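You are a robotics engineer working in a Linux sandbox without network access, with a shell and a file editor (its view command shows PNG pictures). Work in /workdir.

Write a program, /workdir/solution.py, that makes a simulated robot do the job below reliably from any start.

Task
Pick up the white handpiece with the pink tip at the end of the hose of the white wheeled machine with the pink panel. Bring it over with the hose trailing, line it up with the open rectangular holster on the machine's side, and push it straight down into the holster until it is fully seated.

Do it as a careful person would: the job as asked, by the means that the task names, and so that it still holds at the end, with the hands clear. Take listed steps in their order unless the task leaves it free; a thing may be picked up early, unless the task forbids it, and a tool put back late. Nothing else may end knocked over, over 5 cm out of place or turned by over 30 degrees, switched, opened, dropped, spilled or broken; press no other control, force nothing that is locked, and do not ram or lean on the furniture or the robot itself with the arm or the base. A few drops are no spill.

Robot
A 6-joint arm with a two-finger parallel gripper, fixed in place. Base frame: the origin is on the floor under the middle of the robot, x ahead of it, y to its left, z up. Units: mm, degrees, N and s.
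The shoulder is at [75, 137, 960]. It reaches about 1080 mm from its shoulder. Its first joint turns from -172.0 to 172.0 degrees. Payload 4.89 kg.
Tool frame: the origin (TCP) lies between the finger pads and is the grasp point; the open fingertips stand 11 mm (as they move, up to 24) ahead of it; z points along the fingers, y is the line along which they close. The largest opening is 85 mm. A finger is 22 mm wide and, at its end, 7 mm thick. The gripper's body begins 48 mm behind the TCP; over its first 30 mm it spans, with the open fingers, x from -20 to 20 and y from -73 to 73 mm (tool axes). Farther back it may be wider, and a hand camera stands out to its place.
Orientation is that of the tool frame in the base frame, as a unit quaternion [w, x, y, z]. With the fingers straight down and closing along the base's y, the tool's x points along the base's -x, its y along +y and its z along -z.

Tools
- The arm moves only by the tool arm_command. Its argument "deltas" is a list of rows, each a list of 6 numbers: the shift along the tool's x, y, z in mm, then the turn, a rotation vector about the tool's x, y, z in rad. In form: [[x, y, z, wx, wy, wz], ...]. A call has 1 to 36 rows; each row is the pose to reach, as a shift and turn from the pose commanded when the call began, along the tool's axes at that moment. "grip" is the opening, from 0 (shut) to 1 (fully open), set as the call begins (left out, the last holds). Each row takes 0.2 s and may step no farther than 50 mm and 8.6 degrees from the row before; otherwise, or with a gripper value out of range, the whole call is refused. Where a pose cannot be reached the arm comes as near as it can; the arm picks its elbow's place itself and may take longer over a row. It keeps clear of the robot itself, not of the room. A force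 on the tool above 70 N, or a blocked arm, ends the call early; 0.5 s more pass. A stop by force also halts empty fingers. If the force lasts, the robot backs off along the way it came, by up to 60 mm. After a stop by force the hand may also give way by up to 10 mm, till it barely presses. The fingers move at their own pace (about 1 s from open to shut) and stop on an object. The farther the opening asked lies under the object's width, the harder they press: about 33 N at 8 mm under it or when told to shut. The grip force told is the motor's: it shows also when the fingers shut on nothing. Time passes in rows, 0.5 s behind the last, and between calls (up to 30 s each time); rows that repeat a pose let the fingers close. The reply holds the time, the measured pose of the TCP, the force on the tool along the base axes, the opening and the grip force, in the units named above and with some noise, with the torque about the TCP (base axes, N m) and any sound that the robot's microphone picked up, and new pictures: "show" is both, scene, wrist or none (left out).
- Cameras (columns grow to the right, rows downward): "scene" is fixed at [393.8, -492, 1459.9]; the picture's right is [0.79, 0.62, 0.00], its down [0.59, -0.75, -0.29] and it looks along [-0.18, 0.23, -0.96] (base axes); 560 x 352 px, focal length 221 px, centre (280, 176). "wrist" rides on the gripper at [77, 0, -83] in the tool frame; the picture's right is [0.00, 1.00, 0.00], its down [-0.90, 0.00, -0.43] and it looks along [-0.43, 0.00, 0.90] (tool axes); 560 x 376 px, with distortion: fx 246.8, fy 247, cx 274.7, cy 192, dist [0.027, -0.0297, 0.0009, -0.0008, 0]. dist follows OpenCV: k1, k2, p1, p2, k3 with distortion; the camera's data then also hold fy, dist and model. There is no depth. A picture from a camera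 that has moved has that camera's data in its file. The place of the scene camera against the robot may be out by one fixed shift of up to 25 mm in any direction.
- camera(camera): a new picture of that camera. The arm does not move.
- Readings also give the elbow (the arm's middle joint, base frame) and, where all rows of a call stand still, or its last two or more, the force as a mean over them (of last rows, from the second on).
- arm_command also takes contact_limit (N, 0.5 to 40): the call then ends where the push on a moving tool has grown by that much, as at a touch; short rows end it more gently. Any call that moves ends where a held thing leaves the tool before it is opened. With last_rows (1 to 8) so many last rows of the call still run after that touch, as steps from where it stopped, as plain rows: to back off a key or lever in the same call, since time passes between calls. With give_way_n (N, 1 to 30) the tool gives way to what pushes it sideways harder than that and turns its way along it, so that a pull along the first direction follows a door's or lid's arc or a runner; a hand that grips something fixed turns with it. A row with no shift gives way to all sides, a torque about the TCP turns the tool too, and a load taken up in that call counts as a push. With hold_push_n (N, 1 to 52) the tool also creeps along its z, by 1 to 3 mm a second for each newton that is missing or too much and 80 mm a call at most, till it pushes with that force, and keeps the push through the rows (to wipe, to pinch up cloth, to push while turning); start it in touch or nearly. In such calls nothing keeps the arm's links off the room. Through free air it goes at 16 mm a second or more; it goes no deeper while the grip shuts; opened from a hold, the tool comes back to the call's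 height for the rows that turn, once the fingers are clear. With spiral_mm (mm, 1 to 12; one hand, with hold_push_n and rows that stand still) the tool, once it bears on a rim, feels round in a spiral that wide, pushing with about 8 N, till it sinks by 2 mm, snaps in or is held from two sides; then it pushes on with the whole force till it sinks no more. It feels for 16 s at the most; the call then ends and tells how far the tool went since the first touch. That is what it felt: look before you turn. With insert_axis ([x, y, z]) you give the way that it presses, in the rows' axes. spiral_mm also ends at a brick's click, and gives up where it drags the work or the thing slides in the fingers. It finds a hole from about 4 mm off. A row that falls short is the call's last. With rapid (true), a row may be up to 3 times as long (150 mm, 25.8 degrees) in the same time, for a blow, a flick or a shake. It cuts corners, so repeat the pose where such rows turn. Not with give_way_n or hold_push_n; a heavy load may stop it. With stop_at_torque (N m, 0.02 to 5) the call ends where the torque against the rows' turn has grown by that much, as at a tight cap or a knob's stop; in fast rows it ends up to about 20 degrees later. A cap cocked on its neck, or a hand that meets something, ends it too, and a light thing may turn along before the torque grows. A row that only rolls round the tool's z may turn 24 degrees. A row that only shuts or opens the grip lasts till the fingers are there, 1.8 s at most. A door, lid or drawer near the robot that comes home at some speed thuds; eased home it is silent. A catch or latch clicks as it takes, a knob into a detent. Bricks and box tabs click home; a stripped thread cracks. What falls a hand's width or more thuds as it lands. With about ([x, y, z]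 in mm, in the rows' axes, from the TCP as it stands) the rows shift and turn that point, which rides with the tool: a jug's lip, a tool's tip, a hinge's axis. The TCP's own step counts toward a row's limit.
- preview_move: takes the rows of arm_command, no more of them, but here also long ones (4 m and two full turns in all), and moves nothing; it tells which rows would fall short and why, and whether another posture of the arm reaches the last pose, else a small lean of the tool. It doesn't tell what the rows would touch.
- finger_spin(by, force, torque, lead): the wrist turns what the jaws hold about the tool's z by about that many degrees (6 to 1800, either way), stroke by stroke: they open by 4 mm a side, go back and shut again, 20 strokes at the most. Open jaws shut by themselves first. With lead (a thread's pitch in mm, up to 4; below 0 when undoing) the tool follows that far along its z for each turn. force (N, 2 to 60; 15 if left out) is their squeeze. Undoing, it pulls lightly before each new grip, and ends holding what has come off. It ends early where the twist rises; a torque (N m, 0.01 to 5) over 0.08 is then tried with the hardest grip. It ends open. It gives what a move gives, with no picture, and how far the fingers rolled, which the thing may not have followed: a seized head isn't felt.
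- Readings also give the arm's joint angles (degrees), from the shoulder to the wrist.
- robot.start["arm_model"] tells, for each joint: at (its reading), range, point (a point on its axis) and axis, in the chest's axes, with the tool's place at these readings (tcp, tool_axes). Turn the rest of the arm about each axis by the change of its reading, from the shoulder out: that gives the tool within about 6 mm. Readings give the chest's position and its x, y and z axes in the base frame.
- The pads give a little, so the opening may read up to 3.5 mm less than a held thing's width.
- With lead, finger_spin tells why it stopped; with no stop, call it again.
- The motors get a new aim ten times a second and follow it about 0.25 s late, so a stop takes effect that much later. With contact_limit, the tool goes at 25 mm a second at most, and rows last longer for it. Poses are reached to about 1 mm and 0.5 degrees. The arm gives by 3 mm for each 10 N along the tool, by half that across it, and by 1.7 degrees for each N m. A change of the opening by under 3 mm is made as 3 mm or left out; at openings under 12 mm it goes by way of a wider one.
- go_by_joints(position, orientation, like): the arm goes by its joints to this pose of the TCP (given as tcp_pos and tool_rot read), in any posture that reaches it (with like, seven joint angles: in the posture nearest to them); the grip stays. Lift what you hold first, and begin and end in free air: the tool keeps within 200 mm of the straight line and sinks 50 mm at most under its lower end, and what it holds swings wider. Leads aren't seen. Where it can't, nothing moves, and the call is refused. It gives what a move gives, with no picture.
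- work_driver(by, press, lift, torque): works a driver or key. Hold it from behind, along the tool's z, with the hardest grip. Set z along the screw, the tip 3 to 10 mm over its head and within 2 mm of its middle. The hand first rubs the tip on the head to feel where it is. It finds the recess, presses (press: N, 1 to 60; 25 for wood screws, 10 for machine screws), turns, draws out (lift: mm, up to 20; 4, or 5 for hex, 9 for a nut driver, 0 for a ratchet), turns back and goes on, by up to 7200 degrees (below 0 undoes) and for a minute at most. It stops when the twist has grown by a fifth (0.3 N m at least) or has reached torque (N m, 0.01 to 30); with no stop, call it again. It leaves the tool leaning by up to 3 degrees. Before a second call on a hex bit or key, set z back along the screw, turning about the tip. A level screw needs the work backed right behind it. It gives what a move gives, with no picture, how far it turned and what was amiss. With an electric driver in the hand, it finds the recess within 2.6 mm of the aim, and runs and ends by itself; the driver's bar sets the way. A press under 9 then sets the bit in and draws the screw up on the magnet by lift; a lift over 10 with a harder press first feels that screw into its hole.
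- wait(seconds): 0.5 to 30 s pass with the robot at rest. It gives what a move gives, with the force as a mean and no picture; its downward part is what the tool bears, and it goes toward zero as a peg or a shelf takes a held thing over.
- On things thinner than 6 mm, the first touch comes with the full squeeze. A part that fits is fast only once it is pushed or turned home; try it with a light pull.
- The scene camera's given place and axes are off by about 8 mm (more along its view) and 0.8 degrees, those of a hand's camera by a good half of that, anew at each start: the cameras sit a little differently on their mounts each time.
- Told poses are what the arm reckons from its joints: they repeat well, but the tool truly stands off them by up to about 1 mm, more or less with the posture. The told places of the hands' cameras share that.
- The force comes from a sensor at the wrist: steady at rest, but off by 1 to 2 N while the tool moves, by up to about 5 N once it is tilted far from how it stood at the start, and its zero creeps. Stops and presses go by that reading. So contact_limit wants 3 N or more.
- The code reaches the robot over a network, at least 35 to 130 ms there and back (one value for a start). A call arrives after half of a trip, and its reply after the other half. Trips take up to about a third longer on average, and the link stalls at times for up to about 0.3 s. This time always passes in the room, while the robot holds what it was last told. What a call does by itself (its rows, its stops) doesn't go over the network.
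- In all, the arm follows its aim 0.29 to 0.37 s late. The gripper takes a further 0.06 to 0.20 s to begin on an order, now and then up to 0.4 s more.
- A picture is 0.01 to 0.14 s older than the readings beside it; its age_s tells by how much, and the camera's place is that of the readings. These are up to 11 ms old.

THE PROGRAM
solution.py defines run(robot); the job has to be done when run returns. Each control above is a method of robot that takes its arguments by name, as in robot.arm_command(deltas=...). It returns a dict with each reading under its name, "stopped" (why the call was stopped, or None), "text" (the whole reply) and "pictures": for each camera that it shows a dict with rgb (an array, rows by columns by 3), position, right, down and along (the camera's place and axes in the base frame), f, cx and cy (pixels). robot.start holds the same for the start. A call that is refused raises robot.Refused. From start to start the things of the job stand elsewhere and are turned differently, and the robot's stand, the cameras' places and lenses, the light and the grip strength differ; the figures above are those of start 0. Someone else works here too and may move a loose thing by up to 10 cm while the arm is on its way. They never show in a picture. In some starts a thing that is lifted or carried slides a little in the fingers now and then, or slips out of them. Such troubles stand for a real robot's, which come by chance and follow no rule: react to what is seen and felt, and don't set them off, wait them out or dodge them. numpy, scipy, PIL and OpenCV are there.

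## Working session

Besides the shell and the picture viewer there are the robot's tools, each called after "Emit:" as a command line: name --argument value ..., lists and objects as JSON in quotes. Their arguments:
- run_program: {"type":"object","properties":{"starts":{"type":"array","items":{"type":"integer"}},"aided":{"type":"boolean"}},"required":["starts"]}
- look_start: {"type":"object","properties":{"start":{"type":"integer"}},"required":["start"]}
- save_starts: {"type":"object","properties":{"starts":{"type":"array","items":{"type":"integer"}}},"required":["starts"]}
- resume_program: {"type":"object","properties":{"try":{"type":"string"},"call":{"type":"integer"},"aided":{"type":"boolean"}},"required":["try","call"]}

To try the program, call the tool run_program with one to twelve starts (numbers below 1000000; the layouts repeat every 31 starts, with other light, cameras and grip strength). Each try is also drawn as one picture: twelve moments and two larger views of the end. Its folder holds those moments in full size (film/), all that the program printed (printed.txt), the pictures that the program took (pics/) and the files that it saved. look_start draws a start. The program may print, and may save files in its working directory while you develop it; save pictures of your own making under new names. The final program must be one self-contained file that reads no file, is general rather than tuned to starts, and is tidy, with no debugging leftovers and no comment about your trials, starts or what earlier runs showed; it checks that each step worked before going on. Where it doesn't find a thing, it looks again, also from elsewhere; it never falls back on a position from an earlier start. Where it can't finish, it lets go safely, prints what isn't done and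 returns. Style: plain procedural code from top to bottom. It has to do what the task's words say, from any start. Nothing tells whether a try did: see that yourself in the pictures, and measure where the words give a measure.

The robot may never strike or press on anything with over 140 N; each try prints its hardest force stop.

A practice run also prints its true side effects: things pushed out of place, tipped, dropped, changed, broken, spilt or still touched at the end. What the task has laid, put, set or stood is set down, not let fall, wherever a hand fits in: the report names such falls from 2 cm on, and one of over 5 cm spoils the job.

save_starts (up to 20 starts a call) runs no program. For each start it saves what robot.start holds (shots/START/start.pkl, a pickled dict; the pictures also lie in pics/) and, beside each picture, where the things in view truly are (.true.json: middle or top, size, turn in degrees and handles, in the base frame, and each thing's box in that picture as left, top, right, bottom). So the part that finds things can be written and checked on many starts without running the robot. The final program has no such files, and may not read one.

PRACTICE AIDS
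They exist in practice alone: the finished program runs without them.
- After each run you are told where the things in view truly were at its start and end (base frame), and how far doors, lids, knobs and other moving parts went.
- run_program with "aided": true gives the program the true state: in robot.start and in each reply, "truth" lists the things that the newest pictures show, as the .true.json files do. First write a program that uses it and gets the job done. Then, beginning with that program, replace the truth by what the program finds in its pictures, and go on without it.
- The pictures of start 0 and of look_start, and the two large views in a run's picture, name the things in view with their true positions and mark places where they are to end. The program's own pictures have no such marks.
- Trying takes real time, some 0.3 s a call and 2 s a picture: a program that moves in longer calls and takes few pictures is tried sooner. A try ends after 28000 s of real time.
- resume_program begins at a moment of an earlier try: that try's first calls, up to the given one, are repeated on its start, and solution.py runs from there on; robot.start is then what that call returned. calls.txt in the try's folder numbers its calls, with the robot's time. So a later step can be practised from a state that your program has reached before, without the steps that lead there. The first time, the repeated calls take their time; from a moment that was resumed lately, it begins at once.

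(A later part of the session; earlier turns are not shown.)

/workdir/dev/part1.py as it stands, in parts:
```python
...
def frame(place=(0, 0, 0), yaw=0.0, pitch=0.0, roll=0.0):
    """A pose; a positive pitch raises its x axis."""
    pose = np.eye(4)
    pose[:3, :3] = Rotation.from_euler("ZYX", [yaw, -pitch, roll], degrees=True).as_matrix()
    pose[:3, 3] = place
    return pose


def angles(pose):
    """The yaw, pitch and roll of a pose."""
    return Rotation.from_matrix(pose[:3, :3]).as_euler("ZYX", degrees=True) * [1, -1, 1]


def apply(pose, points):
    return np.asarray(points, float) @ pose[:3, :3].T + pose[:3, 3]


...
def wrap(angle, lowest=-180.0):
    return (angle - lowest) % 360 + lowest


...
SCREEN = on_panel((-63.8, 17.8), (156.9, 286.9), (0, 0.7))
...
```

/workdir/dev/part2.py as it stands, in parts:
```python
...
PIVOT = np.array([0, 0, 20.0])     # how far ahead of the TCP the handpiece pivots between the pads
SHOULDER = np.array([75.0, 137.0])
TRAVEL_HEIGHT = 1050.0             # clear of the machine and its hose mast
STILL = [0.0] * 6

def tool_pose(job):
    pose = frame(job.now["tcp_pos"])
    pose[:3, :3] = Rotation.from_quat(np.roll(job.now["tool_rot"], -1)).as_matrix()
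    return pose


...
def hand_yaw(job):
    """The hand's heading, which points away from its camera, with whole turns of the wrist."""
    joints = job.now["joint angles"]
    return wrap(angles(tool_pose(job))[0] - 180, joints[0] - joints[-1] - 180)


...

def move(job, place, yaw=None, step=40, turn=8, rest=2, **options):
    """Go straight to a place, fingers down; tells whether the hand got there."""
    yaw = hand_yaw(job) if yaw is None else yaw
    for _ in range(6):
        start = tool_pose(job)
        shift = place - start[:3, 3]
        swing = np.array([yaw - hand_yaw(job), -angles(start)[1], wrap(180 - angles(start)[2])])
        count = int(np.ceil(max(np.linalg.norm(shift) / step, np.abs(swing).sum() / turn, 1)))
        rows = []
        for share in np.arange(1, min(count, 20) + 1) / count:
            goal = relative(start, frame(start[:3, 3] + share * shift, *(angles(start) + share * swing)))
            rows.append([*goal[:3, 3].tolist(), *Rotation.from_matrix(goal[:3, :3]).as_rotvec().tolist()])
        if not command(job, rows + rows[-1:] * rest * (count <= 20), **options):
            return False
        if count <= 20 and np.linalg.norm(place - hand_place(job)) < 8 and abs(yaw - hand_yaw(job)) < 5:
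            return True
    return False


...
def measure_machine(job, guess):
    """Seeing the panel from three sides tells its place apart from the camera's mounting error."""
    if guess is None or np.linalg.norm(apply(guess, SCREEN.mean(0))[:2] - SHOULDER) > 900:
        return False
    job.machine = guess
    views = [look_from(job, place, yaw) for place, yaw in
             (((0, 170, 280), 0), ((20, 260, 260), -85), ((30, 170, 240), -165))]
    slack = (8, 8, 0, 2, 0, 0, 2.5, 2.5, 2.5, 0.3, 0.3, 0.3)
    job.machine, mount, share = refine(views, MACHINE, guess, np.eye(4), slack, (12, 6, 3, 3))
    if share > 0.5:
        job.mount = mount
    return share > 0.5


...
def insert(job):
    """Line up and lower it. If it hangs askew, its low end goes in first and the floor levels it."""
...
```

```bash
cd /workdir && grep -n "" runs/027_start125/out.txt | sed -n 22,50p | cut -c1-170; echo; for s in 40 44; do grep -B2 -A1 "left the tool" runs/024_start$s/out.txt | cut -c1-170; done
```

```text
22:  #15 look
23:  #16 t22 [  28.6 -314.1    5.5] y31 F[-0.1  0.4 -0. ] T[ 0 -1  1] w85.3  
24:  #17 look
25:  #18 t26 [  29.1 -313.1  -53.8] y31 F[-0.2  0.   0.8] T[-1 -3  2] w85.3  
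26:  #19 t28 [  29.2 -313.2  -53.5] y32 F[-0.3  0.1  0.7] T[-6  0  9] w50.0  
27:  > well_held
28:    #20 look
29:    < find_in_hand pose[  55.8 -294.   -62.6][-142.9   -2.4    1.7] 
30:  < well_held True 
31:< grasp True 
32:> carry
33:  #21 t32 [  29.6 -312.6   -9.2] y32 F[ 0.3 -0.6 -6.6] T[  2 -26  17] w50.0  
34:  > well_held
35:    #22 look
36:    < find_in_hand pose[  55.6 -293.2  -18.7][-142.7   -1.7    1.1] 
37:  < well_held True 
38:  #23 t34 [  28.9 -313.7   60.7] y31 F[ 0.   0.2 -0.1] T[-4  0 -1] w19.4 stopped in row 5: the held thing left the tool; the commanded pose is  
39:< carry False 
40:> put_back
41:  > release
42:    #24 t37 [  28.9 -313.7   60.3] y31 F[-0.   0.1 -0.1] T[-5  1  0] w54.7  
43:    #25 t39 [  28.9 -313.7   60.3] y31 F[-0.   0.1 -0.2] T[-3  2  0] w61.9  
44:    #26 t41 [  28.9 -313.5   72.5] y31 F[ 0.1 -0.1 -0.5] T[ 1  0 -2] w61.9  
45:    #27 t43 [  28.9 -313.6   72.7] y31 F[-0.3 -0.  -0.4] T[ 2  2 -1] w72.0  
46:    #28 t46 [  28.7 -313.4  202.8] y31 F[-0.1 -0.  -0.1] T[0 2 1] w72.0  
47:    #29 t49 [  28.7 -313.4  202.7] y31 F[-0.1  0.2 -0.1] T[-2 -1  1] w85.0  
48:  < release None 
49:< put_back None 
50:#30 t50 [  28.7 -313.3  271.5] y31 F[-0.4 -0.2 -0.5] T[ 5 -4  0] w85.0  

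< grasp True 
> carry
  #21 t32 [ 128.4 -210.4   -6.4] y45 F[-0.5  2.2  0.1] T[-10 -14  -4] w41.6 stopped in row 6: the held thing left the tool; the commanded pose is  
< carry False 
--
    < find_in_hand pose[ 101.8 -232.   -22.8][42.8  2.5  0.7] 
  < well_held True 
  #51 t82 [ 125.6 -210.2   56.4] y42 F[-0.3  0.1 -0.6] T[-3 -4  0] w25.3 stopped in row 5: the held thing left the tool; the commanded pose is  
< carry False 
```

```bash
cd /workdir && cat dev/part1.py dev/part2.py > solution.py && python3 -c "import solution" && grep -nE "truth|open\(|pickle|print\(|start [0-9]|TODO|debug" solution.py; awk 'length>120' solution.py; wc -l solution.py; md5sum solution.py
python3 - <<'E'
import ast,re
s=open('/workdir/solution.py').read()
t=ast.parse(s)
names=[n.name for n in t.body if isinstance(n,ast.FunctionDef)]+[x.id for n in t.body if isinstance(n,ast.Assign) for tt in n.targets for x in ast.walk(tt) if isinstance(x,ast.Name)]
print('unused:',[n for n in names if len(re.findall(r'\b'+n+r'\b',s))<2])
E
```

```text
673:    print(f"Not done: {problem}." if problem else "The handpiece is seated in its holster.")
673 solution.py
5bec2f16b3795fed3390a92b9dd7f222  solution.py
unused: ['run']
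```

Emit:
run_program --starts '[20,21,22,23,24,25,26,27,28,29,30]'

```text
start 20: the program ran to its end; ended at 128 s after 77 calls; force stops 0; side effects: none; picture: runs/028_start20/film.png
truly, at the start (base frame, mm): light pulse handpiece middle [707.0, -429.0, 712.0], turned 90.0 degrees; handpiece holster top [719.0, -250.0, 779.0], turned -93.0 degrees; charging dock middle [-2996.0, -400.0, 894.0], turned 2.0 degrees; light pulse machine ready button middle [627.0, -96.0, 789.0], slid to -0.0 (shut 0.0, open 4.0); light pulse machine plus button middle [633.0, 14.0, 789.0], slid to -0.0 (shut 0.0, open 4.0); light pulse machine minus button middle [636.0, 54.0, 789.0], slid to -0.0 (shut 0.0, open 4.0)
truly, at the end (base frame, mm): light pulse handpiece middle [715.0, -253.0, 829.0], turned -87.0 degrees; handpiece holster top [720.0, -250.0, 779.0], turned -93.0 degrees; charging dock middle [-2996.0, -400.0, 894.0], turned 2.0 degrees; handpiece trigger button middle [698.0, -254.0, 834.0], slid to -0.0 (shut 0.0, open 4.0); light pulse machine ready button middle [628.0, -96.0, 789.0], slid to -0.0 (shut 0.0, open 4.0); handpiece hose middle [611.0, -273.0, 704.0]; light pulse machine plus button middle [634.0, 14.0, 789.0], slid to -0.0 (shut 0.0, open 4.0); light pulse machine minus button middle [636.0, 54.0, 789.0], slid to -0.0 (shut 0.0, open 4.0)
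truly, parts that move: light pulse machine ready button slides from 0 (shut) to 4 (open) mm: -0 at the start, -0 to -0 on the way, -0 at the end; light pulse machine plus button slides from 0 (shut) to 4 (open) mm: -0 at the start, -0 to -0 on the way, -0 at the end; light pulse machine minus button slides from 0 (shut) to 4 (open) mm: -0 at the start, -0 to -0 on the way, -0 at the end; handpiece trigger button slides from 0 (shut) to 4 (open) mm: -0 at the start, -0 to -0 on the way, -0 at the end
The handpiece is seated in its holster.

start 21: the program ran to its end; ended at 79 s after 45 calls; force stops 0; side effects: none; picture: runs/028_start21/film.png
truly, at the start (base frame, mm): light pulse handpiece middle [755.0, -461.0, 712.0], turned 87.0 degrees; handpiece holster top [705.0, -209.0, 779.0], turned -87.0 degrees; charging dock middle [-3036.0, -816.0, 895.0], turned -88.0 degrees
truly, at the end (base frame, mm): light pulse handpiece middle [709.0, -210.0, 829.0], turned 95.0 degrees; handpiece holster top [705.0, -209.0, 779.0], turned -87.0 degrees; charging dock middle [-3036.0, -816.0, 895.0], turned -88.0 degrees; handpiece trigger button middle [726.0, -208.0, 834.0], slid to -0.0 (shut 0.0, open 4.0); handpiece hose middle [664.0, -288.0, 732.0]; light pulse machine ready button middle [596.0, -66.0, 789.0], slid to -0.0 (shut 0.0, open 4.0); light pulse machine plus button middle [590.0, 44.0, 789.0], slid to -0.0 (shut 0.0, open 4.0); light pulse machine minus button middle [588.0, 84.0, 789.0], slid to -0.0 (shut 0.0, open 4.0)
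truly, parts that move: light pulse machine plus button slides from 0 (shut) to 4 (open) mm: -0 at the start, -0 to -0 on the way, -0 at the end; light pulse machine minus button slides from 0 (shut) to 4 (open) mm: -0 at the start, -0 to -0 on the way, -0 at the end; light pulse machine ready button slides from 0 (shut) to 4 (open) mm: -0 at the start, -0 to -0 on the way, -0 at the end; handpiece trigger button slides from 0 (shut) to 4 (open) mm: -0 at the start, -0 to -0 on the way, -0 at the end
The handpiece is seated in its holster.

start 22: the program ran to its end; ended at 97 s after 57 calls; force stops 0; side effects: none; picture: runs/028_start22/film.png
truly, at the start (base frame, mm): light pulse handpiece middle [653.0, -501.0, 712.0], turned -65.0 degrees; handpiece holster top [678.0, -259.0, 779.0], turned -95.0 degrees; charging dock middle [-3034.0, -188.0, 894.0], turned 16.0 degrees
truly, at the end (base frame, mm): light pulse handpiece middle [675.0, -259.0, 831.0], turned -90.0 degrees; handpiece holster top [680.0, -259.0, 779.0], turned -95.0 degrees; charging dock middle [-3034.0, -188.0, 894.0], turned 16.0 degrees; handpiece trigger button middle [658.0, -259.0, 836.0], slid to -0.0 (shut 0.0, open 4.0); light pulse machine ready button middle [594.0, -102.0, 789.0], slid to -0.0 (shut 0.0, open 4.0); light pulse machine plus button middle [604.0, 8.0, 789.0], slid to -0.0 (shut 0.0, open 4.0); light pulse machine minus button middle [607.0, 48.0, 789.0], slid to -0.0 (shut 0.0, open 4.0); handpiece hose middle [505.0, -225.0, 635.0]
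truly, parts that move: light pulse machine ready button slides from 0 (shut) to 4 (open) mm: -0 at the start, -0 to -0 on the way, -0 at the end; light pulse machine plus button slides from 0 (shut) to 4 (open) mm: -0 at the start, -0 to -0 on the way, -0 at the end; light pulse machine minus button slides from 0 (shut) to 4 (open) mm: -0 at the start, -0 to -0 on the way, -0 at the end; handpiece trigger button slides from 0 (shut) to 4 (open) mm: -0 at the start, -0 to -0 on the way, -0 at the end
The handpiece is seated in its holster.

start 23: the program ran to its end; ended at 133 s after 75 calls; force stops 0; side effects: none; picture: runs/028_start23/film.png
truly, at the start (base frame, mm): light pulse handpiece middle [794.0, -434.0, 712.0], turned 32.0 degrees; handpiece holster top [663.0, -149.0, 779.0], turned -86.0 degrees; charging dock middle [-2927.0, -798.0, 894.0], turned 169.0 degrees; light pulse machine ready button middle [552.0, -8.0, 789.0], slid to -0.0 (shut 0.0, open 4.0); light pulse machine plus button middle [543.0, 102.0, 789.0], slid to -0.0 (shut 0.0, open 4.0); light pulse machine minus button middle [540.0, 142.0, 789.0], slid to -0.0 (shut 0.0, open 4.0)
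truly, at the end (base frame, mm): light pulse handpiece middle [668.0, -148.0, 829.0], turned 96.0 degrees; handpiece holster top [663.0, -149.0, 779.0], turned -86.0 degrees; charging dock middle [-2927.0, -798.0, 894.0], turned 169.0 degrees; handpiece trigger button middle [685.0, -146.0, 834.0], slid to -0.0 (shut 0.0, open 4.0); handpiece hose middle [626.0, -226.0, 729.0]; light pulse machine ready button middle [552.0, -8.0, 789.0], slid to -0.0 (shut 0.0, open 4.0); light pulse machine plus button middle [544.0, 102.0, 789.0], slid to -0.0 (shut 0.0, open 4.0); light pulse machine minus button middle [541.0, 142.0, 789.0], slid to -0.0 (shut 0.0, open 4.0)
truly, parts that move: light pulse machine ready button slides from 0 (shut) to 4 (open) mm: -0 at the start, -0 to -0 on the way, -0 at the end; light pulse machine plus button slides from 0 (shut) to 4 (open) mm: -0 at the start, -0 to -0 on the way, -0 at the end; light pulse machine minus button slides from 0 (shut) to 4 (open) mm: -0 at the start, -0 to -0 on the way, -0 at the end; handpiece trigger button slides from 0 (shut) to 4 (open) mm: -0 at the start, -0 to -0 on the way, -0 at the end
The handpiece is seated in its holster.

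start 24: the program ran to its end; ended at 121 s after 72 calls; force stops 0; side effects: none; picture: runs/028_start24/film.png
truly, at the start (base frame, mm): light pulse handpiece middle [660.0, -456.0, 712.0], turned -91.0 degrees; handpiece holster top [678.0, -179.0, 779.0], turned -85.0 degrees; charging dock middle [-3011.0, -802.0, 894.0], turned 76.0 degrees
truly, at the end (base frame, mm): light pulse handpiece middle [678.0, -180.0, 831.0], turned -79.0 degrees; handpiece holster top [679.0, -179.0, 779.0], turned -84.0 degrees; charging dock middle [-3011.0, -802.0, 894.0], turned 76.0 degrees; handpiece trigger button middle [661.0, -182.0, 836.0], slid to -0.0 (shut 0.0, open 4.0); light pulse machine ready button middle [565.0, -40.0, 789.0], slid to -0.0 (shut 0.0, open 4.0); light pulse machine plus button middle [554.0, 69.0, 789.0], slid to -0.0 (shut 0.0, open 4.0); light pulse machine minus button middle [550.0, 109.0, 789.0], slid to -0.0 (shut 0.0, open 4.0); handpiece hose middle [486.0, -177.0, 636.0]
truly, parts that move: light pulse machine plus button slides from 0 (shut) to 4 (open) mm: -0 at the start, -0 to -0 on the way, -0 at the end; light pulse machine minus button slides from 0 (shut) to 4 (open) mm: -0 at the start, -0 to -0 on the way, -0 at the end; light pulse machine ready button slides from 0 (shut) to 4 (open) mm: -0 at the start, -0 to -0 on the way, -0 at the end; handpiece trigger button slides from 0 (shut) to 4 (open) mm: -0 at the start, -0 to -0 on the way, -0 at the end
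The handpiece is seated in its holster.

start 25: the program ran to its end; ended at 74 s after 45 calls; force stops 0; side effects: none; picture: runs/028_start25/film.png
truly, at the start (base frame, mm): light pulse handpiece middle [754.0, -337.0, 712.0], turned -128.0 degrees; handpiece holster top [703.0, -115.0, 779.0], turned -84.0 degrees; light pulse machine ready button middle [588.0, 22.0, 789.0], slid to -0.0 (shut 0.0, open 4.0); light pulse machine plus button middle [576.0, 132.0, 789.0], slid to -0.0 (shut 0.0, open 4.0); light pulse machine minus button middle [572.0, 172.0, 789.0], slid to -0.0 (shut 0.0, open 4.0)
truly, at the end (base frame, mm): light pulse handpiece middle [700.0, -116.0, 829.0], turned -83.0 degrees; handpiece holster top [705.0, -116.0, 779.0], turned -84.0 degrees; handpiece trigger button middle [683.0, -117.0, 834.0], slid to -0.0 (shut 0.0, open 4.0); light pulse machine ready button middle [589.0, 21.0, 789.0], slid to -0.0 (shut 0.0, open 4.0); light pulse machine plus button middle [577.0, 131.0, 789.0], slid to -0.0 (shut 0.0, open 4.0); light pulse machine minus button middle [573.0, 171.0, 789.0], slid to -0.0 (shut 0.0, open 4.0)
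truly, parts that move: light pulse machine ready button slides from 0 (shut) to 4 (open) mm: -0 at the start, -0 to -0 on the way, -0 at the end; light pulse machine plus button slides from 0 (shut) to 4 (open) mm: -0 at the start, -0 to -0 on the way, -0 at the end; light pulse machine minus button slides from 0 (shut) to 4 (open) mm: -0 at the start, -0 to -0 on the way, -0 at the end; handpiece trigger button slides from 0 (shut) to 4 (open) mm: -0 at the start, -0 to -0 on the way, -0 at the end
The handpiece is seated in its holster.

start 26: the program ran to its end; ended at 246 s after 185 calls; force stops 0; side effects: none; picture: runs/028_start26/film.png
truly, at the start (base frame, mm): light pulse handpiece middle [808.0, -432.0, 712.0], turned -79.0 degrees; handpiece holster top [715.0, -213.0, 779.0], turned -92.0 degrees; light pulse machine minus button middle [624.0, 89.0, 789.0], slid to -0.0 (shut 0.0, open 4.0); light pulse machine plus button middle [623.0, 49.0, 789.0], slid to -0.0 (shut 0.0, open 4.0); light pulse machine ready button middle [620.0, -61.0, 789.0], slid to -0.0 (shut 0.0, open 4.0)
truly, at the end (base frame, mm): light pulse handpiece middle [808.0, -432.0, 712.0], turned -79.0 degrees; handpiece holster top [715.0, -213.0, 779.0], turned -92.0 degrees; handpiece trigger button middle [791.0, -435.0, 717.0], slid to -0.0 (shut 0.0, open 4.0)
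truly, parts that move: light pulse machine minus button slides from 0 (shut) to 4 (open) mm: -0 at the start, -0 to -0 on the way, -0 at the end; light pulse machine plus button slides from 0 (shut) to 4 (open) mm: -0 at the start, -0 to -0 on the way, -0 at the end; light pulse machine ready button slides from 0 (shut) to 4 (open) mm: -0 at the start, -0 to -0 on the way, -0 at the end; handpiece trigger button slides from 0 (shut) to 4 (open) mm: -0 at the start, -0 to -0 on the way, -0 at the end
Not done: the handpiece could not be brought into the holster.

start 27: the program ran to its end; ended at 231 s after 171 calls; force stops 0; side effects: none; picture: runs/028_start27/film.png
truly, at the start (base frame, mm): light pulse handpiece middle [750.0, -516.0, 712.0], turned -144.0 degrees; handpiece holster top [723.0, -254.0, 779.0], turned -92.0 degrees; charging dock middle [-3009.0, -440.0, 894.0], turned -84.0 degrees; light pulse machine ready button middle [629.0, -101.0, 789.0], slid to -0.0 (shut 0.0, open 4.0); light pulse machine plus button middle [634.0, 9.0, 789.0], slid to -0.0 (shut 0.0, open 4.0); light pulse machine minus button middle [635.0, 49.0, 789.0], slid to -0.0 (shut 0.0, open 4.0); handpiece hose middle [548.0, -253.0, 603.0]
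truly, at the end (base frame, mm): light pulse handpiece middle [750.0, -516.0, 712.0], turned -144.0 degrees; charging dock middle [-3009.0, -440.0, 894.0], turned -84.0 degrees; handpiece trigger button middle [740.0, -502.0, 717.0], slid to -0.0 (shut 0.0, open 4.0)
truly, parts that move: light pulse machine ready button slides from 0 (shut) to 4 (open) mm: -0 at the start, -0 to -0 on the way, -0 at the end; light pulse machine plus button slides from 0 (shut) to 4 (open) mm: -0 at the start, -0 to -0 on the way, -0 at the end; light pulse machine minus button slides from 0 (shut) to 4 (open) mm: -0 at the start, -0 to -0 on the way, -0 at the end; handpiece trigger button slides from 0 (shut) to 4 (open) mm: -0 at the start, -0 to -0 on the way, -0 at the end
Not done: the handpiece could not be brought into the holster.

start 28: the program ran to its end; ended at 124 s after 74 calls; force stops 0; side effects: none; picture: runs/028_start28/film.png
truly, at the start (base frame, mm): light pulse handpiece middle [813.0, -339.0, 712.0], turned 55.0 degrees; handpiece holster top [720.0, -184.0, 779.0], turned -89.0 degrees; charging dock middle [-2993.0, -600.0, 894.0], turned 59.0 degrees
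truly, at the end (base frame, mm): light pulse handpiece middle [726.0, -189.0, 829.0], turned 88.0 degrees; handpiece holster top [720.0, -184.0, 779.0], turned -89.0 degrees; charging dock middle [-2993.0, -600.0, 894.0], turned 59.0 degrees; handpiece trigger button middle [743.0, -189.0, 834.0], slid to -0.0 (shut 0.0, open 4.0); light pulse machine ready button middle [617.0, -37.0, 789.0], slid to -0.0 (shut 0.0, open 4.0); handpiece hose middle [673.0, -186.0, 686.0]; light pulse machine plus button middle [615.0, 73.0, 789.0], slid to -0.0 (shut 0.0, open 4.0); light pulse machine minus button middle [614.0, 113.0, 789.0], slid to -0.0 (shut 0.0, open 4.0)
truly, parts that move: light pulse machine ready button slides from 0 (shut) to 4 (open) mm: -0 at the start, -0 to -0 on the way, -0 at the end; light pulse machine plus button slides from 0 (shut) to 4 (open) mm: -0 at the start, -0 to -0 on the way, -0 at the end; light pulse machine minus button slides from 0 (shut) to 4 (open) mm: -0 at the start, -0 to -0 on the way, -0 at the end; handpiece trigger button slides from 0 (shut) to 4 (open) mm: -0 at the start, -0 to -0 on the way, -0 at the end
The handpiece is seated in its holster.

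start 29: the program ran to its end; ended at 165 s after 92 calls; force stops 0; side effects: none; picture: runs/028_start29/film.png
truly, at the start (base frame, mm): light pulse handpiece middle [733.0, -354.0, 712.0], turned 135.0 degrees; handpiece holster top [655.0, -171.0, 779.0], turned -89.0 degrees; charging dock middle [-2960.0, -564.0, 894.0], turned -42.0 degrees
truly, at the end (base frame, mm): light pulse handpiece middle [654.0, -177.0, 829.0], turned -83.0 degrees; handpiece holster top [659.0, -172.0, 779.0], turned -88.0 degrees; charging dock middle [-2960.0, -564.0, 894.0], turned -42.0 degrees; handpiece trigger button middle [637.0, -179.0, 834.0], slid to -0.0 (shut 0.0, open 4.0); light pulse machine ready button middle [554.0, -26.0, 789.0], slid to -0.0 (shut 0.0, open 4.0); light pulse machine plus button middle [551.0, 84.0, 789.0], slid to -0.0 (shut 0.0, open 4.0); handpiece hose middle [513.0, -170.0, 653.0]; light pulse machine minus button middle [550.0, 124.0, 789.0], slid to -0.0 (shut 0.0, open 4.0)
truly, parts that move: light pulse machine plus button slides from 0 (shut) to 4 (open) mm: -0 at the start, -0 to -0 on the way, -0 at the end; light pulse machine minus button slides from 0 (shut) to 4 (open) mm: -0 at the start, -0 to -0 on the way, -0 at the end; light pulse machine ready button slides from 0 (shut) to 4 (open) mm: -0 at the start, -0 to -0 on the way, -0 at the end; handpiece trigger button slides from 0 (shut) to 4 (open) mm: -0 at the start, -0 to -0 on the way, -0 at the end
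The handpiece is seated in its holster.

start 30: the program ran to its end; ended at 80 s after 47 calls; force stops 0; side effects: none; picture: runs/028_start30/film.png
truly, at the start (base frame, mm): light pulse handpiece middle [708.0, -379.0, 712.0], turned -133.0 degrees; charging dock middle [-2949.0, -676.0, 894.0], turned -158.0 degrees; handpiece trigger button middle [695.0, -368.0, 717.0], slid to -0.0 (shut 0.0, open 4.0)
truly, at the end (base frame, mm): light pulse handpiece middle [666.0, -228.0, 829.0], turned -90.0 degrees; handpiece holster top [670.0, -227.0, 779.0], turned -88.0 degrees; charging dock middle [-2949.0, -676.0, 894.0], turned -158.0 degrees; handpiece trigger button middle [649.0, -228.0, 834.0], slid to -0.0 (shut 0.0, open 4.0); light pulse machine ready button middle [564.0, -82.0, 789.0], slid to -0.0 (shut 0.0, open 4.0); light pulse machine plus button middle [559.0, 28.0, 789.0], slid to -0.0 (shut 0.0, open 4.0); light pulse machine minus button middle [558.0, 68.0, 789.0], slid to -0.0 (shut 0.0, open 4.0)
truly, parts that move: handpiece trigger button slides from 0 (shut) to 4 (open) mm: -0 at the start, -0 to -0 on the way, -0 at the end; light pulse machine minus button slides from 0 (shut) to 4 (open) mm: -0 at the start, -0 to -0 on the way, -0 at the end; light pulse machine ready button slides from 0 (shut) to 4 (open) mm: -0 at the start, -0 to -0 on the way, -0 at the end; light pulse machine plus button slides from 0 (shut) to 4 (open) mm: -0 at the start, -0 to -0 on the way, -0 at the end
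The handpiece is seated in its holster.
```

```bash
cd /workdir && ls runs/028_start26 runs/028_start26/pics | head -30; sed -n 1,32p runs/028_start26/calls.txt | cut -c1-260; echo; sed -n 8,26p runs/028_start27/calls.txt | cut -c1-260
```

```text
runs/028_start26:
calls.txt
film
film.png
pics
printed.txt
solution.py

runs/028_start26/pics:
000_scene.json
000_scene.png
000_wrist.json
000_wrist.png
001_wrist.json
001_wrist.png
003_wrist.json
003_wrist.png
005_wrist.json
005_wrist.png
008_wrist.json
008_wrist.png
010_wrist.json
010_wrist.png
013_wrist.json
013_wrist.png
017_wrist.json
017_wrist.png
035_wrist.json
035_wrist.png
037_wrist.json
1 0.1 s camera
2 2.2 s arm_command
3 2.3 s camera
4 4.9 s arm_command
5 5.0 s camera
6 7.7 s arm_command
7 7.8 s camera
8 11.2 s arm_command
9 11.3 s camera
10 14.6 s arm_command
11 14.7 s camera
12 19.5 s arm_command
13 21.0 s arm_command
14 21.1 s camera
15 22.8 s arm_command
16 23.9 s arm_command
17 24.9 s arm_command
18 25.8 s arm_command
19 26.7 s arm_command
20 27.6 s arm_command
21 28.9 s arm_command
22 30.1 s arm_command
23 31.0 s arm_command
24 32.0 s arm_command
25 32.9 s arm_command
26 33.8 s arm_command
27 34.7 s arm_command
28 38.0 s arm_command
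29 38.1 s camera
30 39.5 s arm_command
31 39.6 s camera
32 42.9 s arm_command

8 10.9 s arm_command
9 11.1 s camera
10 15.9 s arm_command
11 17.4 s arm_command
12 17.6 s camera
13 19.5 s arm_command
14 20.5 s arm_command
15 21.4 s arm_command
16 22.4 s arm_command
17 23.4 s arm_command
18 24.3 s arm_command
19 25.4 s arm_command
20 26.6 s arm_command
21 27.7 s arm_command
22 28.7 s arm_command
23 29.6 s arm_command
24 30.6 s arm_command
25 31.5 s arm_command
26 32.5 s arm_command
```

View /workdir/runs/028_start26/film.png

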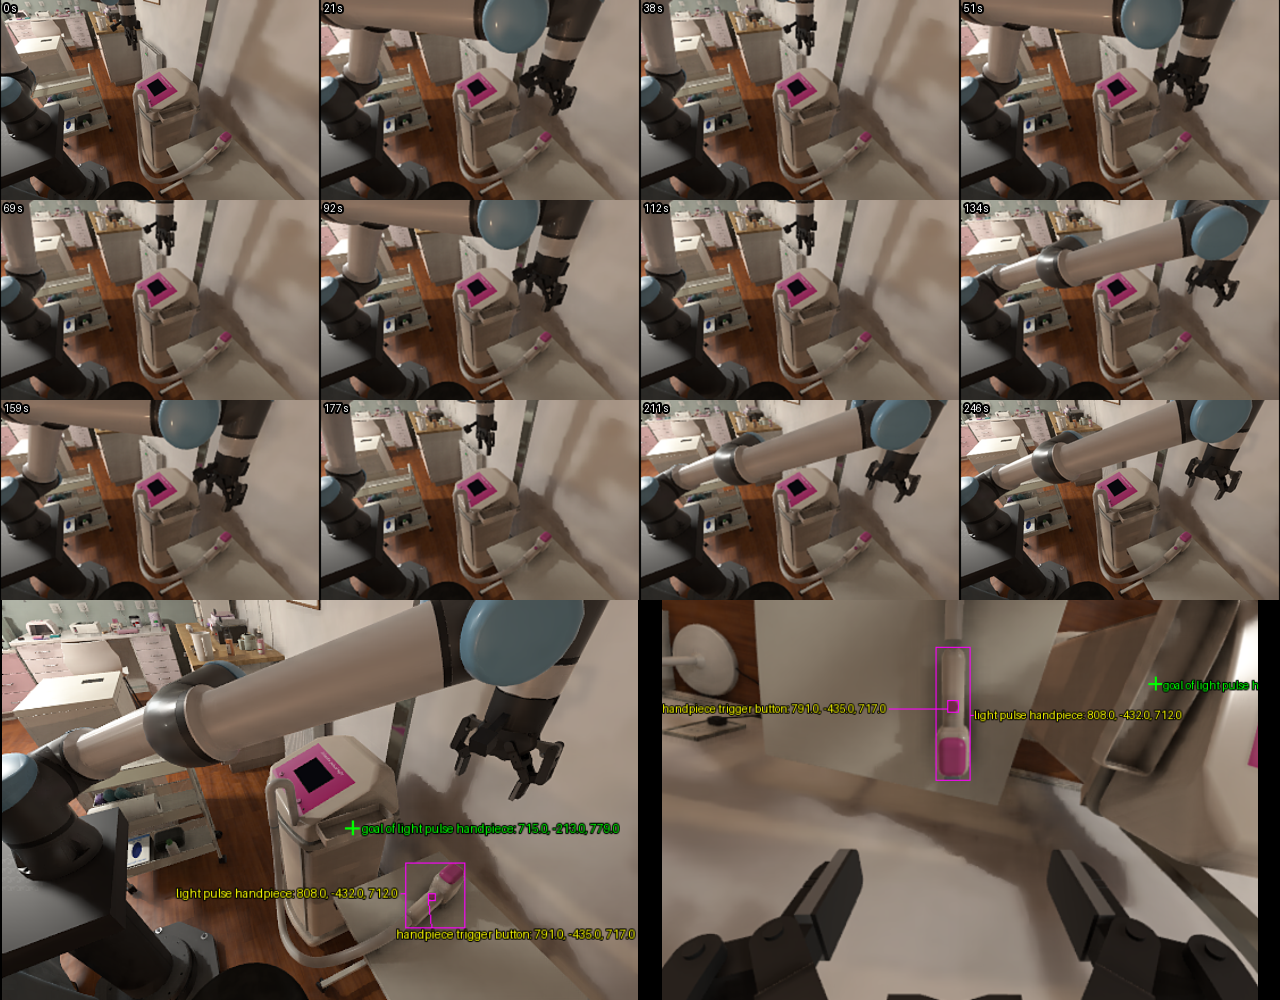

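```bash
cd /workdir && ls shots | tr '\n' ' '; python3 - <<'E'
import pickle,numpy as np,glob,json
s=pickle.load(open('shots/0/start.pkl','rb'))
print({k:v for k,v in s.items() if k not in('pictures','text','arm_model','truth')})
print(s['arm_model'])
for i in range(20):
    s=pickle.load(open(f'shots/{i}/start.pkl','rb'))
    m=s['arm_model']; J=m['joints'] if isinstance(m,dict) and 'joints' in m else None
    print(i,s['chest position'],s['chest axes'][0],s['tcp_pos'],J and J[0]['point'],J and J[1]['point'])
E
cat runs/028_start26/pics/017_wrist.json | head -c 400
```

```text
0 1 10 11 12 13 14 15 16 17 18 19 2 3 4 5 6 7 8 9 {'stopped': None, 'clock': 0.0, 'tcp_pos': [585.2, 76.0, 1021.9], 'tool_rot': [0.0, 0.0, 1.0, 0.0], 'wrist_force': [0.0, 0.0, 0.0], 'wrist_torque': [0.0, 0.0, 0.0], 'gripper_width': 85.1, 'gripper_force': 0.0, 'joint angles': [-6.4, 5.4, 0.0, 102.3, 107.7, 90.0, -6.4], 'elbow': [101.0, 3.0, 1383.0], 'chest position': [-0.0, 0.1, 959.9], 'chest axes': [[1.0, 0.0003, 0.0], [-0.0003, 1.0, 0.0], [0.0, 0.0, 1.0]]}
{'at': [-6.41, 5.42, 0.0, 102.27, 107.69, 90.01, -6.41], 'range': [[-170.0, 170.0], [-95.0, 112.0], [0.0, 0.0], [2.0, 164.0], [-66.0, 273.0], [-170.0, 170.0], [-175.0, 175.0]], 'point': [[60.0, 0.0, 0.0], [75.4, 137.1, 0.0], [75.4, 137.1, 0.0], [100.7, 2.5, 423.1], [471.8, -39.2, 304.0], [486.0, 87.0, 304.0], [585.3, 75.8, 204.0]], 'axis': [[0.0, 0.0, 1.0], [0.1116, 0.9938, 0.0], [0.0, 0.0, 0.0], [0.1116, 0.9938, 0.0], [-0.1116, -0.9938, 0.0], [-0.9938, 0.1116, 0.0001], [-0.0001, -0.0002, -1.0]], 'slides': [False, False, False, False, False, False, False], 'tcp': [585.3, 75.8, 61.9], 'tool_axes': [[-1.0, 0.0, 0.0001], [0.0, 1.0, -0.0002], [-0.0001, -0.0002, -1.0]]}
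0 [-0.0, 0.1, 959.9] [1.0, 0.0003, 0.0] [585.2, 76.0, 1021.9] None None
1 [0.0, 0.0, 960.1] [1.0, 0.0, 0.0] [417.8, -366.6, 1058.8] None None
2 [0.1, 0.0, 960.1] [1.0, 0.0001, 0.0] [554.4, 66.8, 1011.7] None None
3 [-0.1, 0.1, 960.2] [1.0, -0.0002, 0.0] [551.5, -148.4, 1046.6] None None
4 [-0.1, -0.0, 959.9] [1.0, 0.0, 0.0] [606.9, -31.7, 1021.0] None None
5 [-0.1, 0.1, 960.0] [1.0, 0.0, 0.0] [534.9, -34.2, 1007.6] None None
6 [-0.0, -0.1, 959.9] [1.0, 0.0, 0.0] [519.5, -340.4, 1010.9] None None
7 [-0.0, -0.1, 960.0] [1.0, -0.0004, 0.0] [522.8, 201.9, 1083.5] None None
8 [-0.2, 0.0, 960.2] [1.0, -0.0001, 0.0] [535.6, 165.1, 1070.7] None None
9 [0.0, 0.1, 960.0] [1.0, 0.0, 0.0] [487.1, -128.0, 1009.0] None None
10 [0.0, 0.0, 959.7] [1.0, -0.0002, 0.0] [324.0, -287.9, 994.8] None None
11 [0.0, -0.0, 959.9] [1.0, 0.0, 0.0] [165.3, -442.4, 1063.4] None None
12 [0.1, 0.2, 960.0] [1.0, 0.0, 0.0] [294.3, -537.2, 989.3] None None
13 [0.2, 0.1, 960.2] [1.0, 0.0001, 0.0] [553.6, -88.8, 1084.9] None None
14 [-0.2, -0.0, 960.0] [1.0, 0.0, 0.0] [259.1, -358.0, 1052.5] None None
15 [-0.1, 0.0, 959.9] [1.0, 0.0001, 0.0] [343.7, -297.1, 1050.8] None None
16 [-0.1, 0.0, 960.0] [1.0, 0.0, 0.0] [603.3, -40.9, 990.4] None None
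17 [0.1, -0.0, 960.0] [1.0, 0.0004, 0.0] [499.8, -236.0, 1050.6] None None
18 [-0.1, -0.1, 959.9] [1.0, 0.0, 0.0] [441.4, -373.4, 1017.0] None None
19 [-0.2, -0.1, 960.1] [1.0, 0.0003, 0.0] [386.1, -471.5, 989.7] None None
{"position": [633.2, -431.0, 1111.9], "right": [0.031, 0.9995, 0.0017], "down": [0.9031, -0.0287, 0.4284], "along": [0.4282, -0.0117, -0.9036], "f": 246.8, "cx": 274.7, "cy": 192.0, "fy": 247.0, "dist": [0.027, -0.0297, 0.0009, -0.0008, 0], "model": "radial", "age_s": 0.016}
```

Emit:
save_starts --starts '[20,21,22,23,24,25,26,27,28,29,30]'

```text
shots/20: start.pkl, pics/000_scene.true.json, pics/000_wrist.true.json
shots/21: start.pkl, pics/000_scene.true.json, pics/000_wrist.true.json
shots/22: start.pkl, pics/000_scene.true.json, pics/000_wrist.true.json
shots/23: start.pkl, pics/000_scene.true.json, pics/000_wrist.true.json
shots/24: start.pkl, pics/000_scene.true.json, pics/000_wrist.true.json
shots/25: start.pkl, pics/000_scene.true.json, pics/000_wrist.true.json
shots/26: start.pkl, pics/000_scene.true.json, pics/000_wrist.true.json
shots/27: start.pkl, pics/000_scene.true.json, pics/000_wrist.true.json
shots/28: start.pkl, pics/000_scene.true.json, pics/000_wrist.true.json
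shots/29: start.pkl, pics/000_scene.true.json, pics/000_wrist.true.json
shots/30: start.pkl, pics/000_scene.true.json, pics/000_wrist.true.json
```

```bash
cd /workdir && python3 - <<'E'
s=open('dev/part2.py').read()
def rep(a,b):
    global s
    assert s.count(a)==1,a
    s=s.replace(a,b)
rep('''SHOULDER = np.array([75.0, 137.0])
''','''SHOULDER = np.array([60.0, 0, 960])    # where the axes of the first two joints cross
ARM_SPAN = 800.0                       # upper arm and forearm, with the elbow still a little bent
WRIST = np.array([100.0, 134, -242])   # from the forearm's end to the TCP: outward, to the left and up
''')
rep('''def move(job, place, yaw=None, step=40, turn=8, rest=2, **options):
    """Go straight to a place, fingers down; tells whether the hand got there."""
    yaw = hand_yaw(job) if yaw is None else yaw
    for _ in range(6):
        start = tool_pose(job)
        shift = place - start[:3, 3]
        swing = np.array([yaw - hand_yaw(job), -angles(start)[1], wrap(180 - angles(start)[2])])
''','''def hand_tilt(place, yaw):
    """The tool's pitch and roll at a place: fingers down, or as far outward as the arm's reach asks."""
    x, y, z = place - SHOULDER
    outward = np.sqrt(max(x * x + y * y - WRIST[1] ** 2, 0))
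    bearing = np.arctan2(y, x) - np.arctan2(WRIST[1], outward) - np.radians(yaw)
    lean = 0
    while lean < 25 and np.linalg.norm([outward, WRIST[1], z] - apply(frame(pitch=lean), WRIST)) > ARM_SPAN:
        lean += 0.5
    return np.array([-lean * np.cos(bearing), 180 - lean * np.sin(bearing)])


def move(job, place, yaw=None, step=40, turn=8, rest=2, **options):
    """Go straight to a place; tells whether the hand got there."""
    yaw = hand_yaw(job) if yaw is None else yaw
    for _ in range(6):
        start = tool_pose(job)
        shift = place - start[:3, 3]
        swing = np.r_[yaw - hand_yaw(job), wrap(hand_tilt(place, yaw) - angles(start)[1:])]
''')
rep('''np.linalg.norm(apply(guess, SCREEN.mean(0))[:2] - SHOULDER) > 900''','''np.linalg.norm(apply(guess, SCREEN.mean(0)) - SHOULDER) > 900''')
import re
head,rest=s.split('\n\n\ndef tool_pose',1)
lines=[]
for l in head.split('\n'):
    m=re.match(r'^([A-Z].*?)\s+# (.*)$',l)
    lines.append('%-38s# %s'%(m[1],m[2]) if m else l)
s='\n'.join(lines)+'\n\n\ndef tool_pose'+rest
open('dev/part2.py','w').write(s)
E
head -18 dev/part2.py; cat dev/part1.py dev/part2.py dev/tail.py > solution.py && python3 - <<'E'
import sys; sys.path.insert(0,'/workdir')
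from solution import *
for p,y in (((840,-426,1000),11),((840,-426,725),11),((769,-543,1000),-54),((850,-560,725),-120),((600,0,1050),0)):
    t=hand_tilt(np.array(p,float),y); np.set_printoptions(precision=3); print(p,t,frame(p,y+180,*t)[:3,2])
E
```

```text
# ---------------------------------------------------------------- the arm

GRIP = np.array([33.0, 0, 63])        # where the fingers take the head, in the handpiece's frame
HANDLE = np.array([-55.0, 0, 57])     # the top of the handle, well behind the trigger
CAP_TOP = np.array([48.0, 0, 100])
TAIL, NOSE = -85.0, 78.0              # the ends of the handpiece's underside
SHUT_TIPS = 24.0                      # how far the shut fingertips stand ahead of the TCP
PIVOT = np.array([0, 0, 20.0])        # how far ahead of the TCP the handpiece pivots between the pads
SHOULDER = np.array([60.0, 0, 960])   # where the axes of the first two joints cross
ARM_SPAN = 800.0                      # upper arm and forearm, with the elbow still a little bent
WRIST = np.array([100.0, 134, -242])  # from the forearm's end to the TCP: outward, to the left and up
TRAVEL_HEIGHT = 1050.0                # clear of the machine and its hose mast
STILL = [0.0] * 6


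def tool_pose(job):
(840, -426, 1000) [ -4.323 184.854] [ 0.09  -0.069 -0.994]
(840, -426, 725) [  0. 180.] [-0.  0. -1.]
(769, -543, 1000) [ -7.428 178.966] [ 0.091 -0.094 -0.991]
(850, -560, 725) [ -3.562 164.915] [ 0.195 -0.182 -0.964]
(600, 0, 1050) [  0. 180.] [ 0.  0. -1.]
```

Emit:
run_program --starts '[20,23,24,26,27,28,29]' --aided true

```text
start 20: the program ran to its end; ended at 83 s after 49 calls; force stops 0; side effects: none; picture: runs/030_start20/film.png
truly, at the start (base frame, mm): light pulse handpiece middle [707.0, -429.0, 712.0], turned 90.0 degrees; handpiece holster top [719.0, -250.0, 779.0], turned -93.0 degrees; charging dock middle [-2996.0, -400.0, 894.0], turned 2.0 degrees; light pulse machine ready button middle [627.0, -96.0, 789.0], slid to -0.0 (shut 0.0, open 4.0); light pulse machine plus button middle [633.0, 14.0, 789.0], slid to -0.0 (shut 0.0, open 4.0); light pulse machine minus button middle [636.0, 54.0, 789.0], slid to -0.0 (shut 0.0, open 4.0)
truly, at the end (base frame, mm): light pulse handpiece middle [717.0, -252.0, 830.0], turned -88.0 degrees; handpiece holster top [721.0, -250.0, 779.0], turned -93.0 degrees; charging dock middle [-2996.0, -400.0, 894.0], turned 2.0 degrees; handpiece trigger button middle [700.0, -252.0, 835.0], slid to -0.0 (shut 0.0, open 4.0); light pulse machine ready button middle [629.0, -96.0, 789.0], slid to -0.0 (shut 0.0, open 4.0); handpiece hose middle [610.0, -272.0, 704.0]; light pulse machine plus button middle [635.0, 14.0, 789.0], slid to -0.0 (shut 0.0, open 4.0); light pulse machine minus button middle [637.0, 54.0, 789.0], slid to -0.0 (shut 0.0, open 4.0)
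truly, parts that move: light pulse machine ready button slides from 0 (shut) to 4 (open) mm: -0 at the start, -0 to -0 on the way, -0 at the end; light pulse machine plus button slides from 0 (shut) to 4 (open) mm: -0 at the start, -0 to -0 on the way, -0 at the end; light pulse machine minus button slides from 0 (shut) to 4 (open) mm: -0 at the start, -0 to -0 on the way, -0 at the end; handpiece trigger button slides from 0 (shut) to 4 (open) mm: -0 at the start, -0 to -0 on the way, -0 at the end
The handpiece is seated in its holster.

start 23: the program ran to its end; ended at 80 s after 46 calls; force stops 0; side effects: none; picture: runs/030_start23/film.png
truly, at the start (base frame, mm): light pulse handpiece middle [794.0, -434.0, 712.0], turned 32.0 degrees; handpiece holster top [663.0, -149.0, 779.0], turned -86.0 degrees; charging dock middle [-2927.0, -798.0, 894.0], turned 169.0 degrees; light pulse machine ready button middle [552.0, -8.0, 789.0], slid to -0.0 (shut 0.0, open 4.0); light pulse machine plus button middle [543.0, 102.0, 789.0], slid to -0.0 (shut 0.0, open 4.0); light pulse machine minus button middle [540.0, 142.0, 789.0], slid to -0.0 (shut 0.0, open 4.0)
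truly, at the end (base frame, mm): light pulse handpiece middle [668.0, -149.0, 829.0], turned 96.0 degrees; handpiece holster top [663.0, -150.0, 779.0], turned -86.0 degrees; charging dock middle [-2927.0, -798.0, 894.0], turned 169.0 degrees; handpiece trigger button middle [685.0, -147.0, 834.0], slid to -0.0 (shut 0.0, open 4.0); handpiece hose middle [626.0, -227.0, 729.0]; light pulse machine ready button middle [552.0, -8.0, 789.0], slid to -0.0 (shut 0.0, open 4.0); light pulse machine plus button middle [544.0, 101.0, 789.0], slid to -0.0 (shut 0.0, open 4.0); light pulse machine minus button middle [541.0, 141.0, 789.0], slid to -0.0 (shut 0.0, open 4.0)
truly, parts that move: light pulse machine ready button slides from 0 (shut) to 4 (open) mm: -0 at the start, -0 to -0 on the way, -0 at the end; light pulse machine plus button slides from 0 (shut) to 4 (open) mm: -0 at the start, -0 to -0 on the way, -0 at the end; light pulse machine minus button slides from 0 (shut) to 4 (open) mm: -0 at the start, -0 to -0 on the way, -0 at the end; handpiece trigger button slides from 0 (shut) to 4 (open) mm: -0 at the start, -0 to -0 on the way, -0 at the end
The handpiece is seated in its holster.

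start 24: the program ran to its end; ended at 119 s after 72 calls; force stops 0; side effects: none; picture: runs/030_start24/film.png
truly, at the start (base frame, mm): light pulse handpiece middle [660.0, -456.0, 712.0], turned -91.0 degrees; handpiece holster top [678.0, -179.0, 779.0], turned -85.0 degrees; charging dock middle [-3011.0, -802.0, 894.0], turned 76.0 degrees
truly, at the end (base frame, mm): light pulse handpiece middle [678.0, -180.0, 831.0], turned -79.0 degrees; handpiece holster top [680.0, -179.0, 779.0], turned -84.0 degrees; charging dock middle [-3011.0, -802.0, 894.0], turned 76.0 degrees; handpiece trigger button middle [661.0, -183.0, 836.0], slid to -0.0 (shut 0.0, open 4.0); light pulse machine ready button middle [565.0, -41.0, 789.0], slid to -0.0 (shut 0.0, open 4.0); light pulse machine plus button middle [554.0, 69.0, 789.0], slid to -0.0 (shut 0.0, open 4.0); light pulse machine minus button middle [551.0, 108.0, 789.0], slid to -0.0 (shut 0.0, open 4.0); handpiece hose middle [486.0, -178.0, 636.0]
truly, parts that move: light pulse machine plus button slides from 0 (shut) to 4 (open) mm: -0 at the start, -0 to -0 on the way, -0 at the end; light pulse machine minus button slides from 0 (shut) to 4 (open) mm: -0 at the start, -0 to -0 on the way, -0 at the end; light pulse machine ready button slides from 0 (shut) to 4 (open) mm: -0 at the start, -0 to -0 on the way, -0 at the end; handpiece trigger button slides from 0 (shut) to 4 (open) mm: -0 at the start, -0 to -0 on the way, -0 at the end
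The handpiece is seated in its holster.

start 26: the program ran to its end; ended at 81 s after 48 calls; force stops 0; side effects: none; picture: runs/030_start26/film.png
truly, at the start (base frame, mm): light pulse handpiece middle [808.0, -432.0, 712.0], turned -79.0 degrees; handpiece holster top [715.0, -213.0, 779.0], turned -92.0 degrees; light pulse machine minus button middle [624.0, 89.0, 789.0], slid to -0.0 (shut 0.0, open 4.0); light pulse machine plus button middle [623.0, 49.0, 789.0], slid to -0.0 (shut 0.0, open 4.0); light pulse machine ready button middle [620.0, -61.0, 789.0], slid to -0.0 (shut 0.0, open 4.0)
truly, at the end (base frame, mm): light pulse handpiece middle [714.0, -216.0, 829.0], turned -86.0 degrees; handpiece holster top [716.0, -213.0, 779.0], turned -92.0 degrees; handpiece trigger button middle [697.0, -217.0, 834.0], slid to -0.0 (shut 0.0, open 4.0); light pulse machine ready button middle [620.0, -61.0, 789.0], slid to -0.0 (shut 0.0, open 4.0); light pulse machine plus button middle [624.0, 49.0, 789.0], slid to -0.0 (shut 0.0, open 4.0); light pulse machine minus button middle [625.0, 89.0, 789.0], slid to -0.0 (shut 0.0, open 4.0)
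truly, parts that move: light pulse machine minus button slides from 0 (shut) to 4 (open) mm: -0 at the start, -0 to -0 on the way, -0 at the end; light pulse machine plus button slides from 0 (shut) to 4 (open) mm: -0 at the start, -0 to -0 on the way, -0 at the end; light pulse machine ready button slides from 0 (shut) to 4 (open) mm: -0 at the start, -0 to -0 on the way, -0 at the end; handpiece trigger button slides from 0 (shut) to 4 (open) mm: -0 at the start, -0 to -0 on the way, -0 at the end
The handpiece is seated in its holster.

start 27: the program ran to its end; ended at 85 s after 49 calls; force stops 0; side effects: none; picture: runs/030_start27/film.png
truly, at the start (base frame, mm): light pulse handpiece middle [750.0, -516.0, 712.0], turned -144.0 degrees; handpiece holster top [723.0, -254.0, 779.0], turned -92.0 degrees; charging dock middle [-3009.0, -440.0, 894.0], turned -84.0 degrees; light pulse machine ready button middle [629.0, -101.0, 789.0], slid to -0.0 (shut 0.0, open 4.0); light pulse machine plus button middle [634.0, 9.0, 789.0], slid to -0.0 (shut 0.0, open 4.0); light pulse machine minus button middle [635.0, 49.0, 789.0], slid to -0.0 (shut 0.0, open 4.0); handpiece hose middle [548.0, -253.0, 603.0]
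truly, at the end (base frame, mm): light pulse handpiece middle [720.0, -252.0, 829.0], turned -93.0 degrees; handpiece holster top [725.0, -255.0, 779.0], turned -92.0 degrees; charging dock middle [-3009.0, -440.0, 894.0], turned -84.0 degrees; handpiece trigger button middle [703.0, -251.0, 834.0], slid to -0.0 (shut 0.0, open 4.0); light pulse machine ready button middle [630.0, -102.0, 789.0], slid to -0.0 (shut 0.0, open 4.0); light pulse machine plus button middle [635.0, 8.0, 789.0], slid to -0.0 (shut 0.0, open 4.0); light pulse machine minus button middle [636.0, 48.0, 789.0], slid to -0.0 (shut 0.0, open 4.0)
truly, parts that move: light pulse machine ready button slides from 0 (shut) to 4 (open) mm: -0 at the start, -0 to -0 on the way, -0 at the end; light pulse machine plus button slides from 0 (shut) to 4 (open) mm: -0 at the start, -0 to -0 on the way, -0 at the end; light pulse machine minus button slides from 0 (shut) to 4 (open) mm: -0 at the start, -0 to -0 on the way, -0 at the end; handpiece trigger button slides from 0 (shut) to 4 (open) mm: -0 at the start, -0 to -0 on the way, -0 at the end
The handpiece is seated in its holster.

start 28: the program ran to its end; ended at 122 s after 73 calls; force stops 0; side effects: none; picture: runs/030_start28/film.png
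truly, at the start (base frame, mm): light pulse handpiece middle [813.0, -339.0, 712.0], turned 55.0 degrees; handpiece holster top [720.0, -184.0, 779.0], turned -89.0 degrees; charging dock middle [-2993.0, -600.0, 894.0], turned 59.0 degrees
truly, at the end (base frame, mm): light pulse handpiece middle [727.0, -188.0, 829.0], turned 88.0 degrees; handpiece holster top [721.0, -184.0, 779.0], turned -89.0 degrees; charging dock middle [-2993.0, -600.0, 894.0], turned 59.0 degrees; handpiece trigger button middle [744.0, -188.0, 834.0], slid to -0.0 (shut 0.0, open 4.0); light pulse machine ready button middle [618.0, -37.0, 789.0], slid to -0.0 (shut 0.0, open 4.0); handpiece hose middle [674.0, -186.0, 685.0]; light pulse machine plus button middle [616.0, 73.0, 789.0], slid to -0.0 (shut 0.0, open 4.0); light pulse machine minus button middle [615.0, 113.0, 789.0], slid to -0.0 (shut 0.0, open 4.0)
truly, parts that move: light pulse machine ready button slides from 0 (shut) to 4 (open) mm: -0 at the start, -0 to -0 on the way, -0 at the end; light pulse machine plus button slides from 0 (shut) to 4 (open) mm: -0 at the start, -0 to -0 on the way, -0 at the end; light pulse machine minus button slides from 0 (shut) to 4 (open) mm: -0 at the start, -0 to -0 on the way, -0 at the end; handpiece trigger button slides from 0 (shut) to 4 (open) mm: -0 at the start, -0 to -0 on the way, -0 at the end
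The handpiece is seated in its holster.

start 29: the program ran to its end; ended at 118 s after 64 calls; force stops 0; side effects: none; picture: runs/030_start29/film.png
truly, at the start (base frame, mm): light pulse handpiece middle [733.0, -354.0, 712.0], turned 135.0 degrees; handpiece holster top [655.0, -171.0, 779.0], turned -89.0 degrees; charging dock middle [-2960.0, -564.0, 894.0], turned -42.0 degrees
truly, at the end (base frame, mm): light pulse handpiece middle [655.0, -177.0, 829.0], turned -82.0 degrees; handpiece holster top [660.0, -173.0, 779.0], turned -88.0 degrees; charging dock middle [-2960.0, -564.0, 894.0], turned -42.0 degrees; handpiece trigger button middle [638.0, -179.0, 834.0], slid to -0.0 (shut 0.0, open 4.0); light pulse machine ready button middle [555.0, -27.0, 789.0], slid to -0.0 (shut 0.0, open 4.0); light pulse machine plus button middle [551.0, 83.0, 789.0], slid to -0.0 (shut 0.0, open 4.0); handpiece hose middle [513.0, -171.0, 653.0]; light pulse machine minus button middle [550.0, 123.0, 789.0], slid to -0.0 (shut 0.0, open 4.0)
truly, parts that move: light pulse machine plus button slides from 0 (shut) to 4 (open) mm: -0 at the start, -0 to -0 on the way, -0 at the end; light pulse machine minus button slides from 0 (shut) to 4 (open) mm: -0 at the start, -0 to -0 on the way, -0 at the end; light pulse machine ready button slides from 0 (shut) to 4 (open) mm: -0 at the start, -0 to -0 on the way, -0 at the end; handpiece trigger button slides from 0 (shut) to 4 (open) mm: -0 at the start, -0 to -0 on the way, -0 at the end
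The handpiece is seated in its holster.
```

```bash
cd /workdir && python3 dev/sum.py 029
```

```text
(no output)
```

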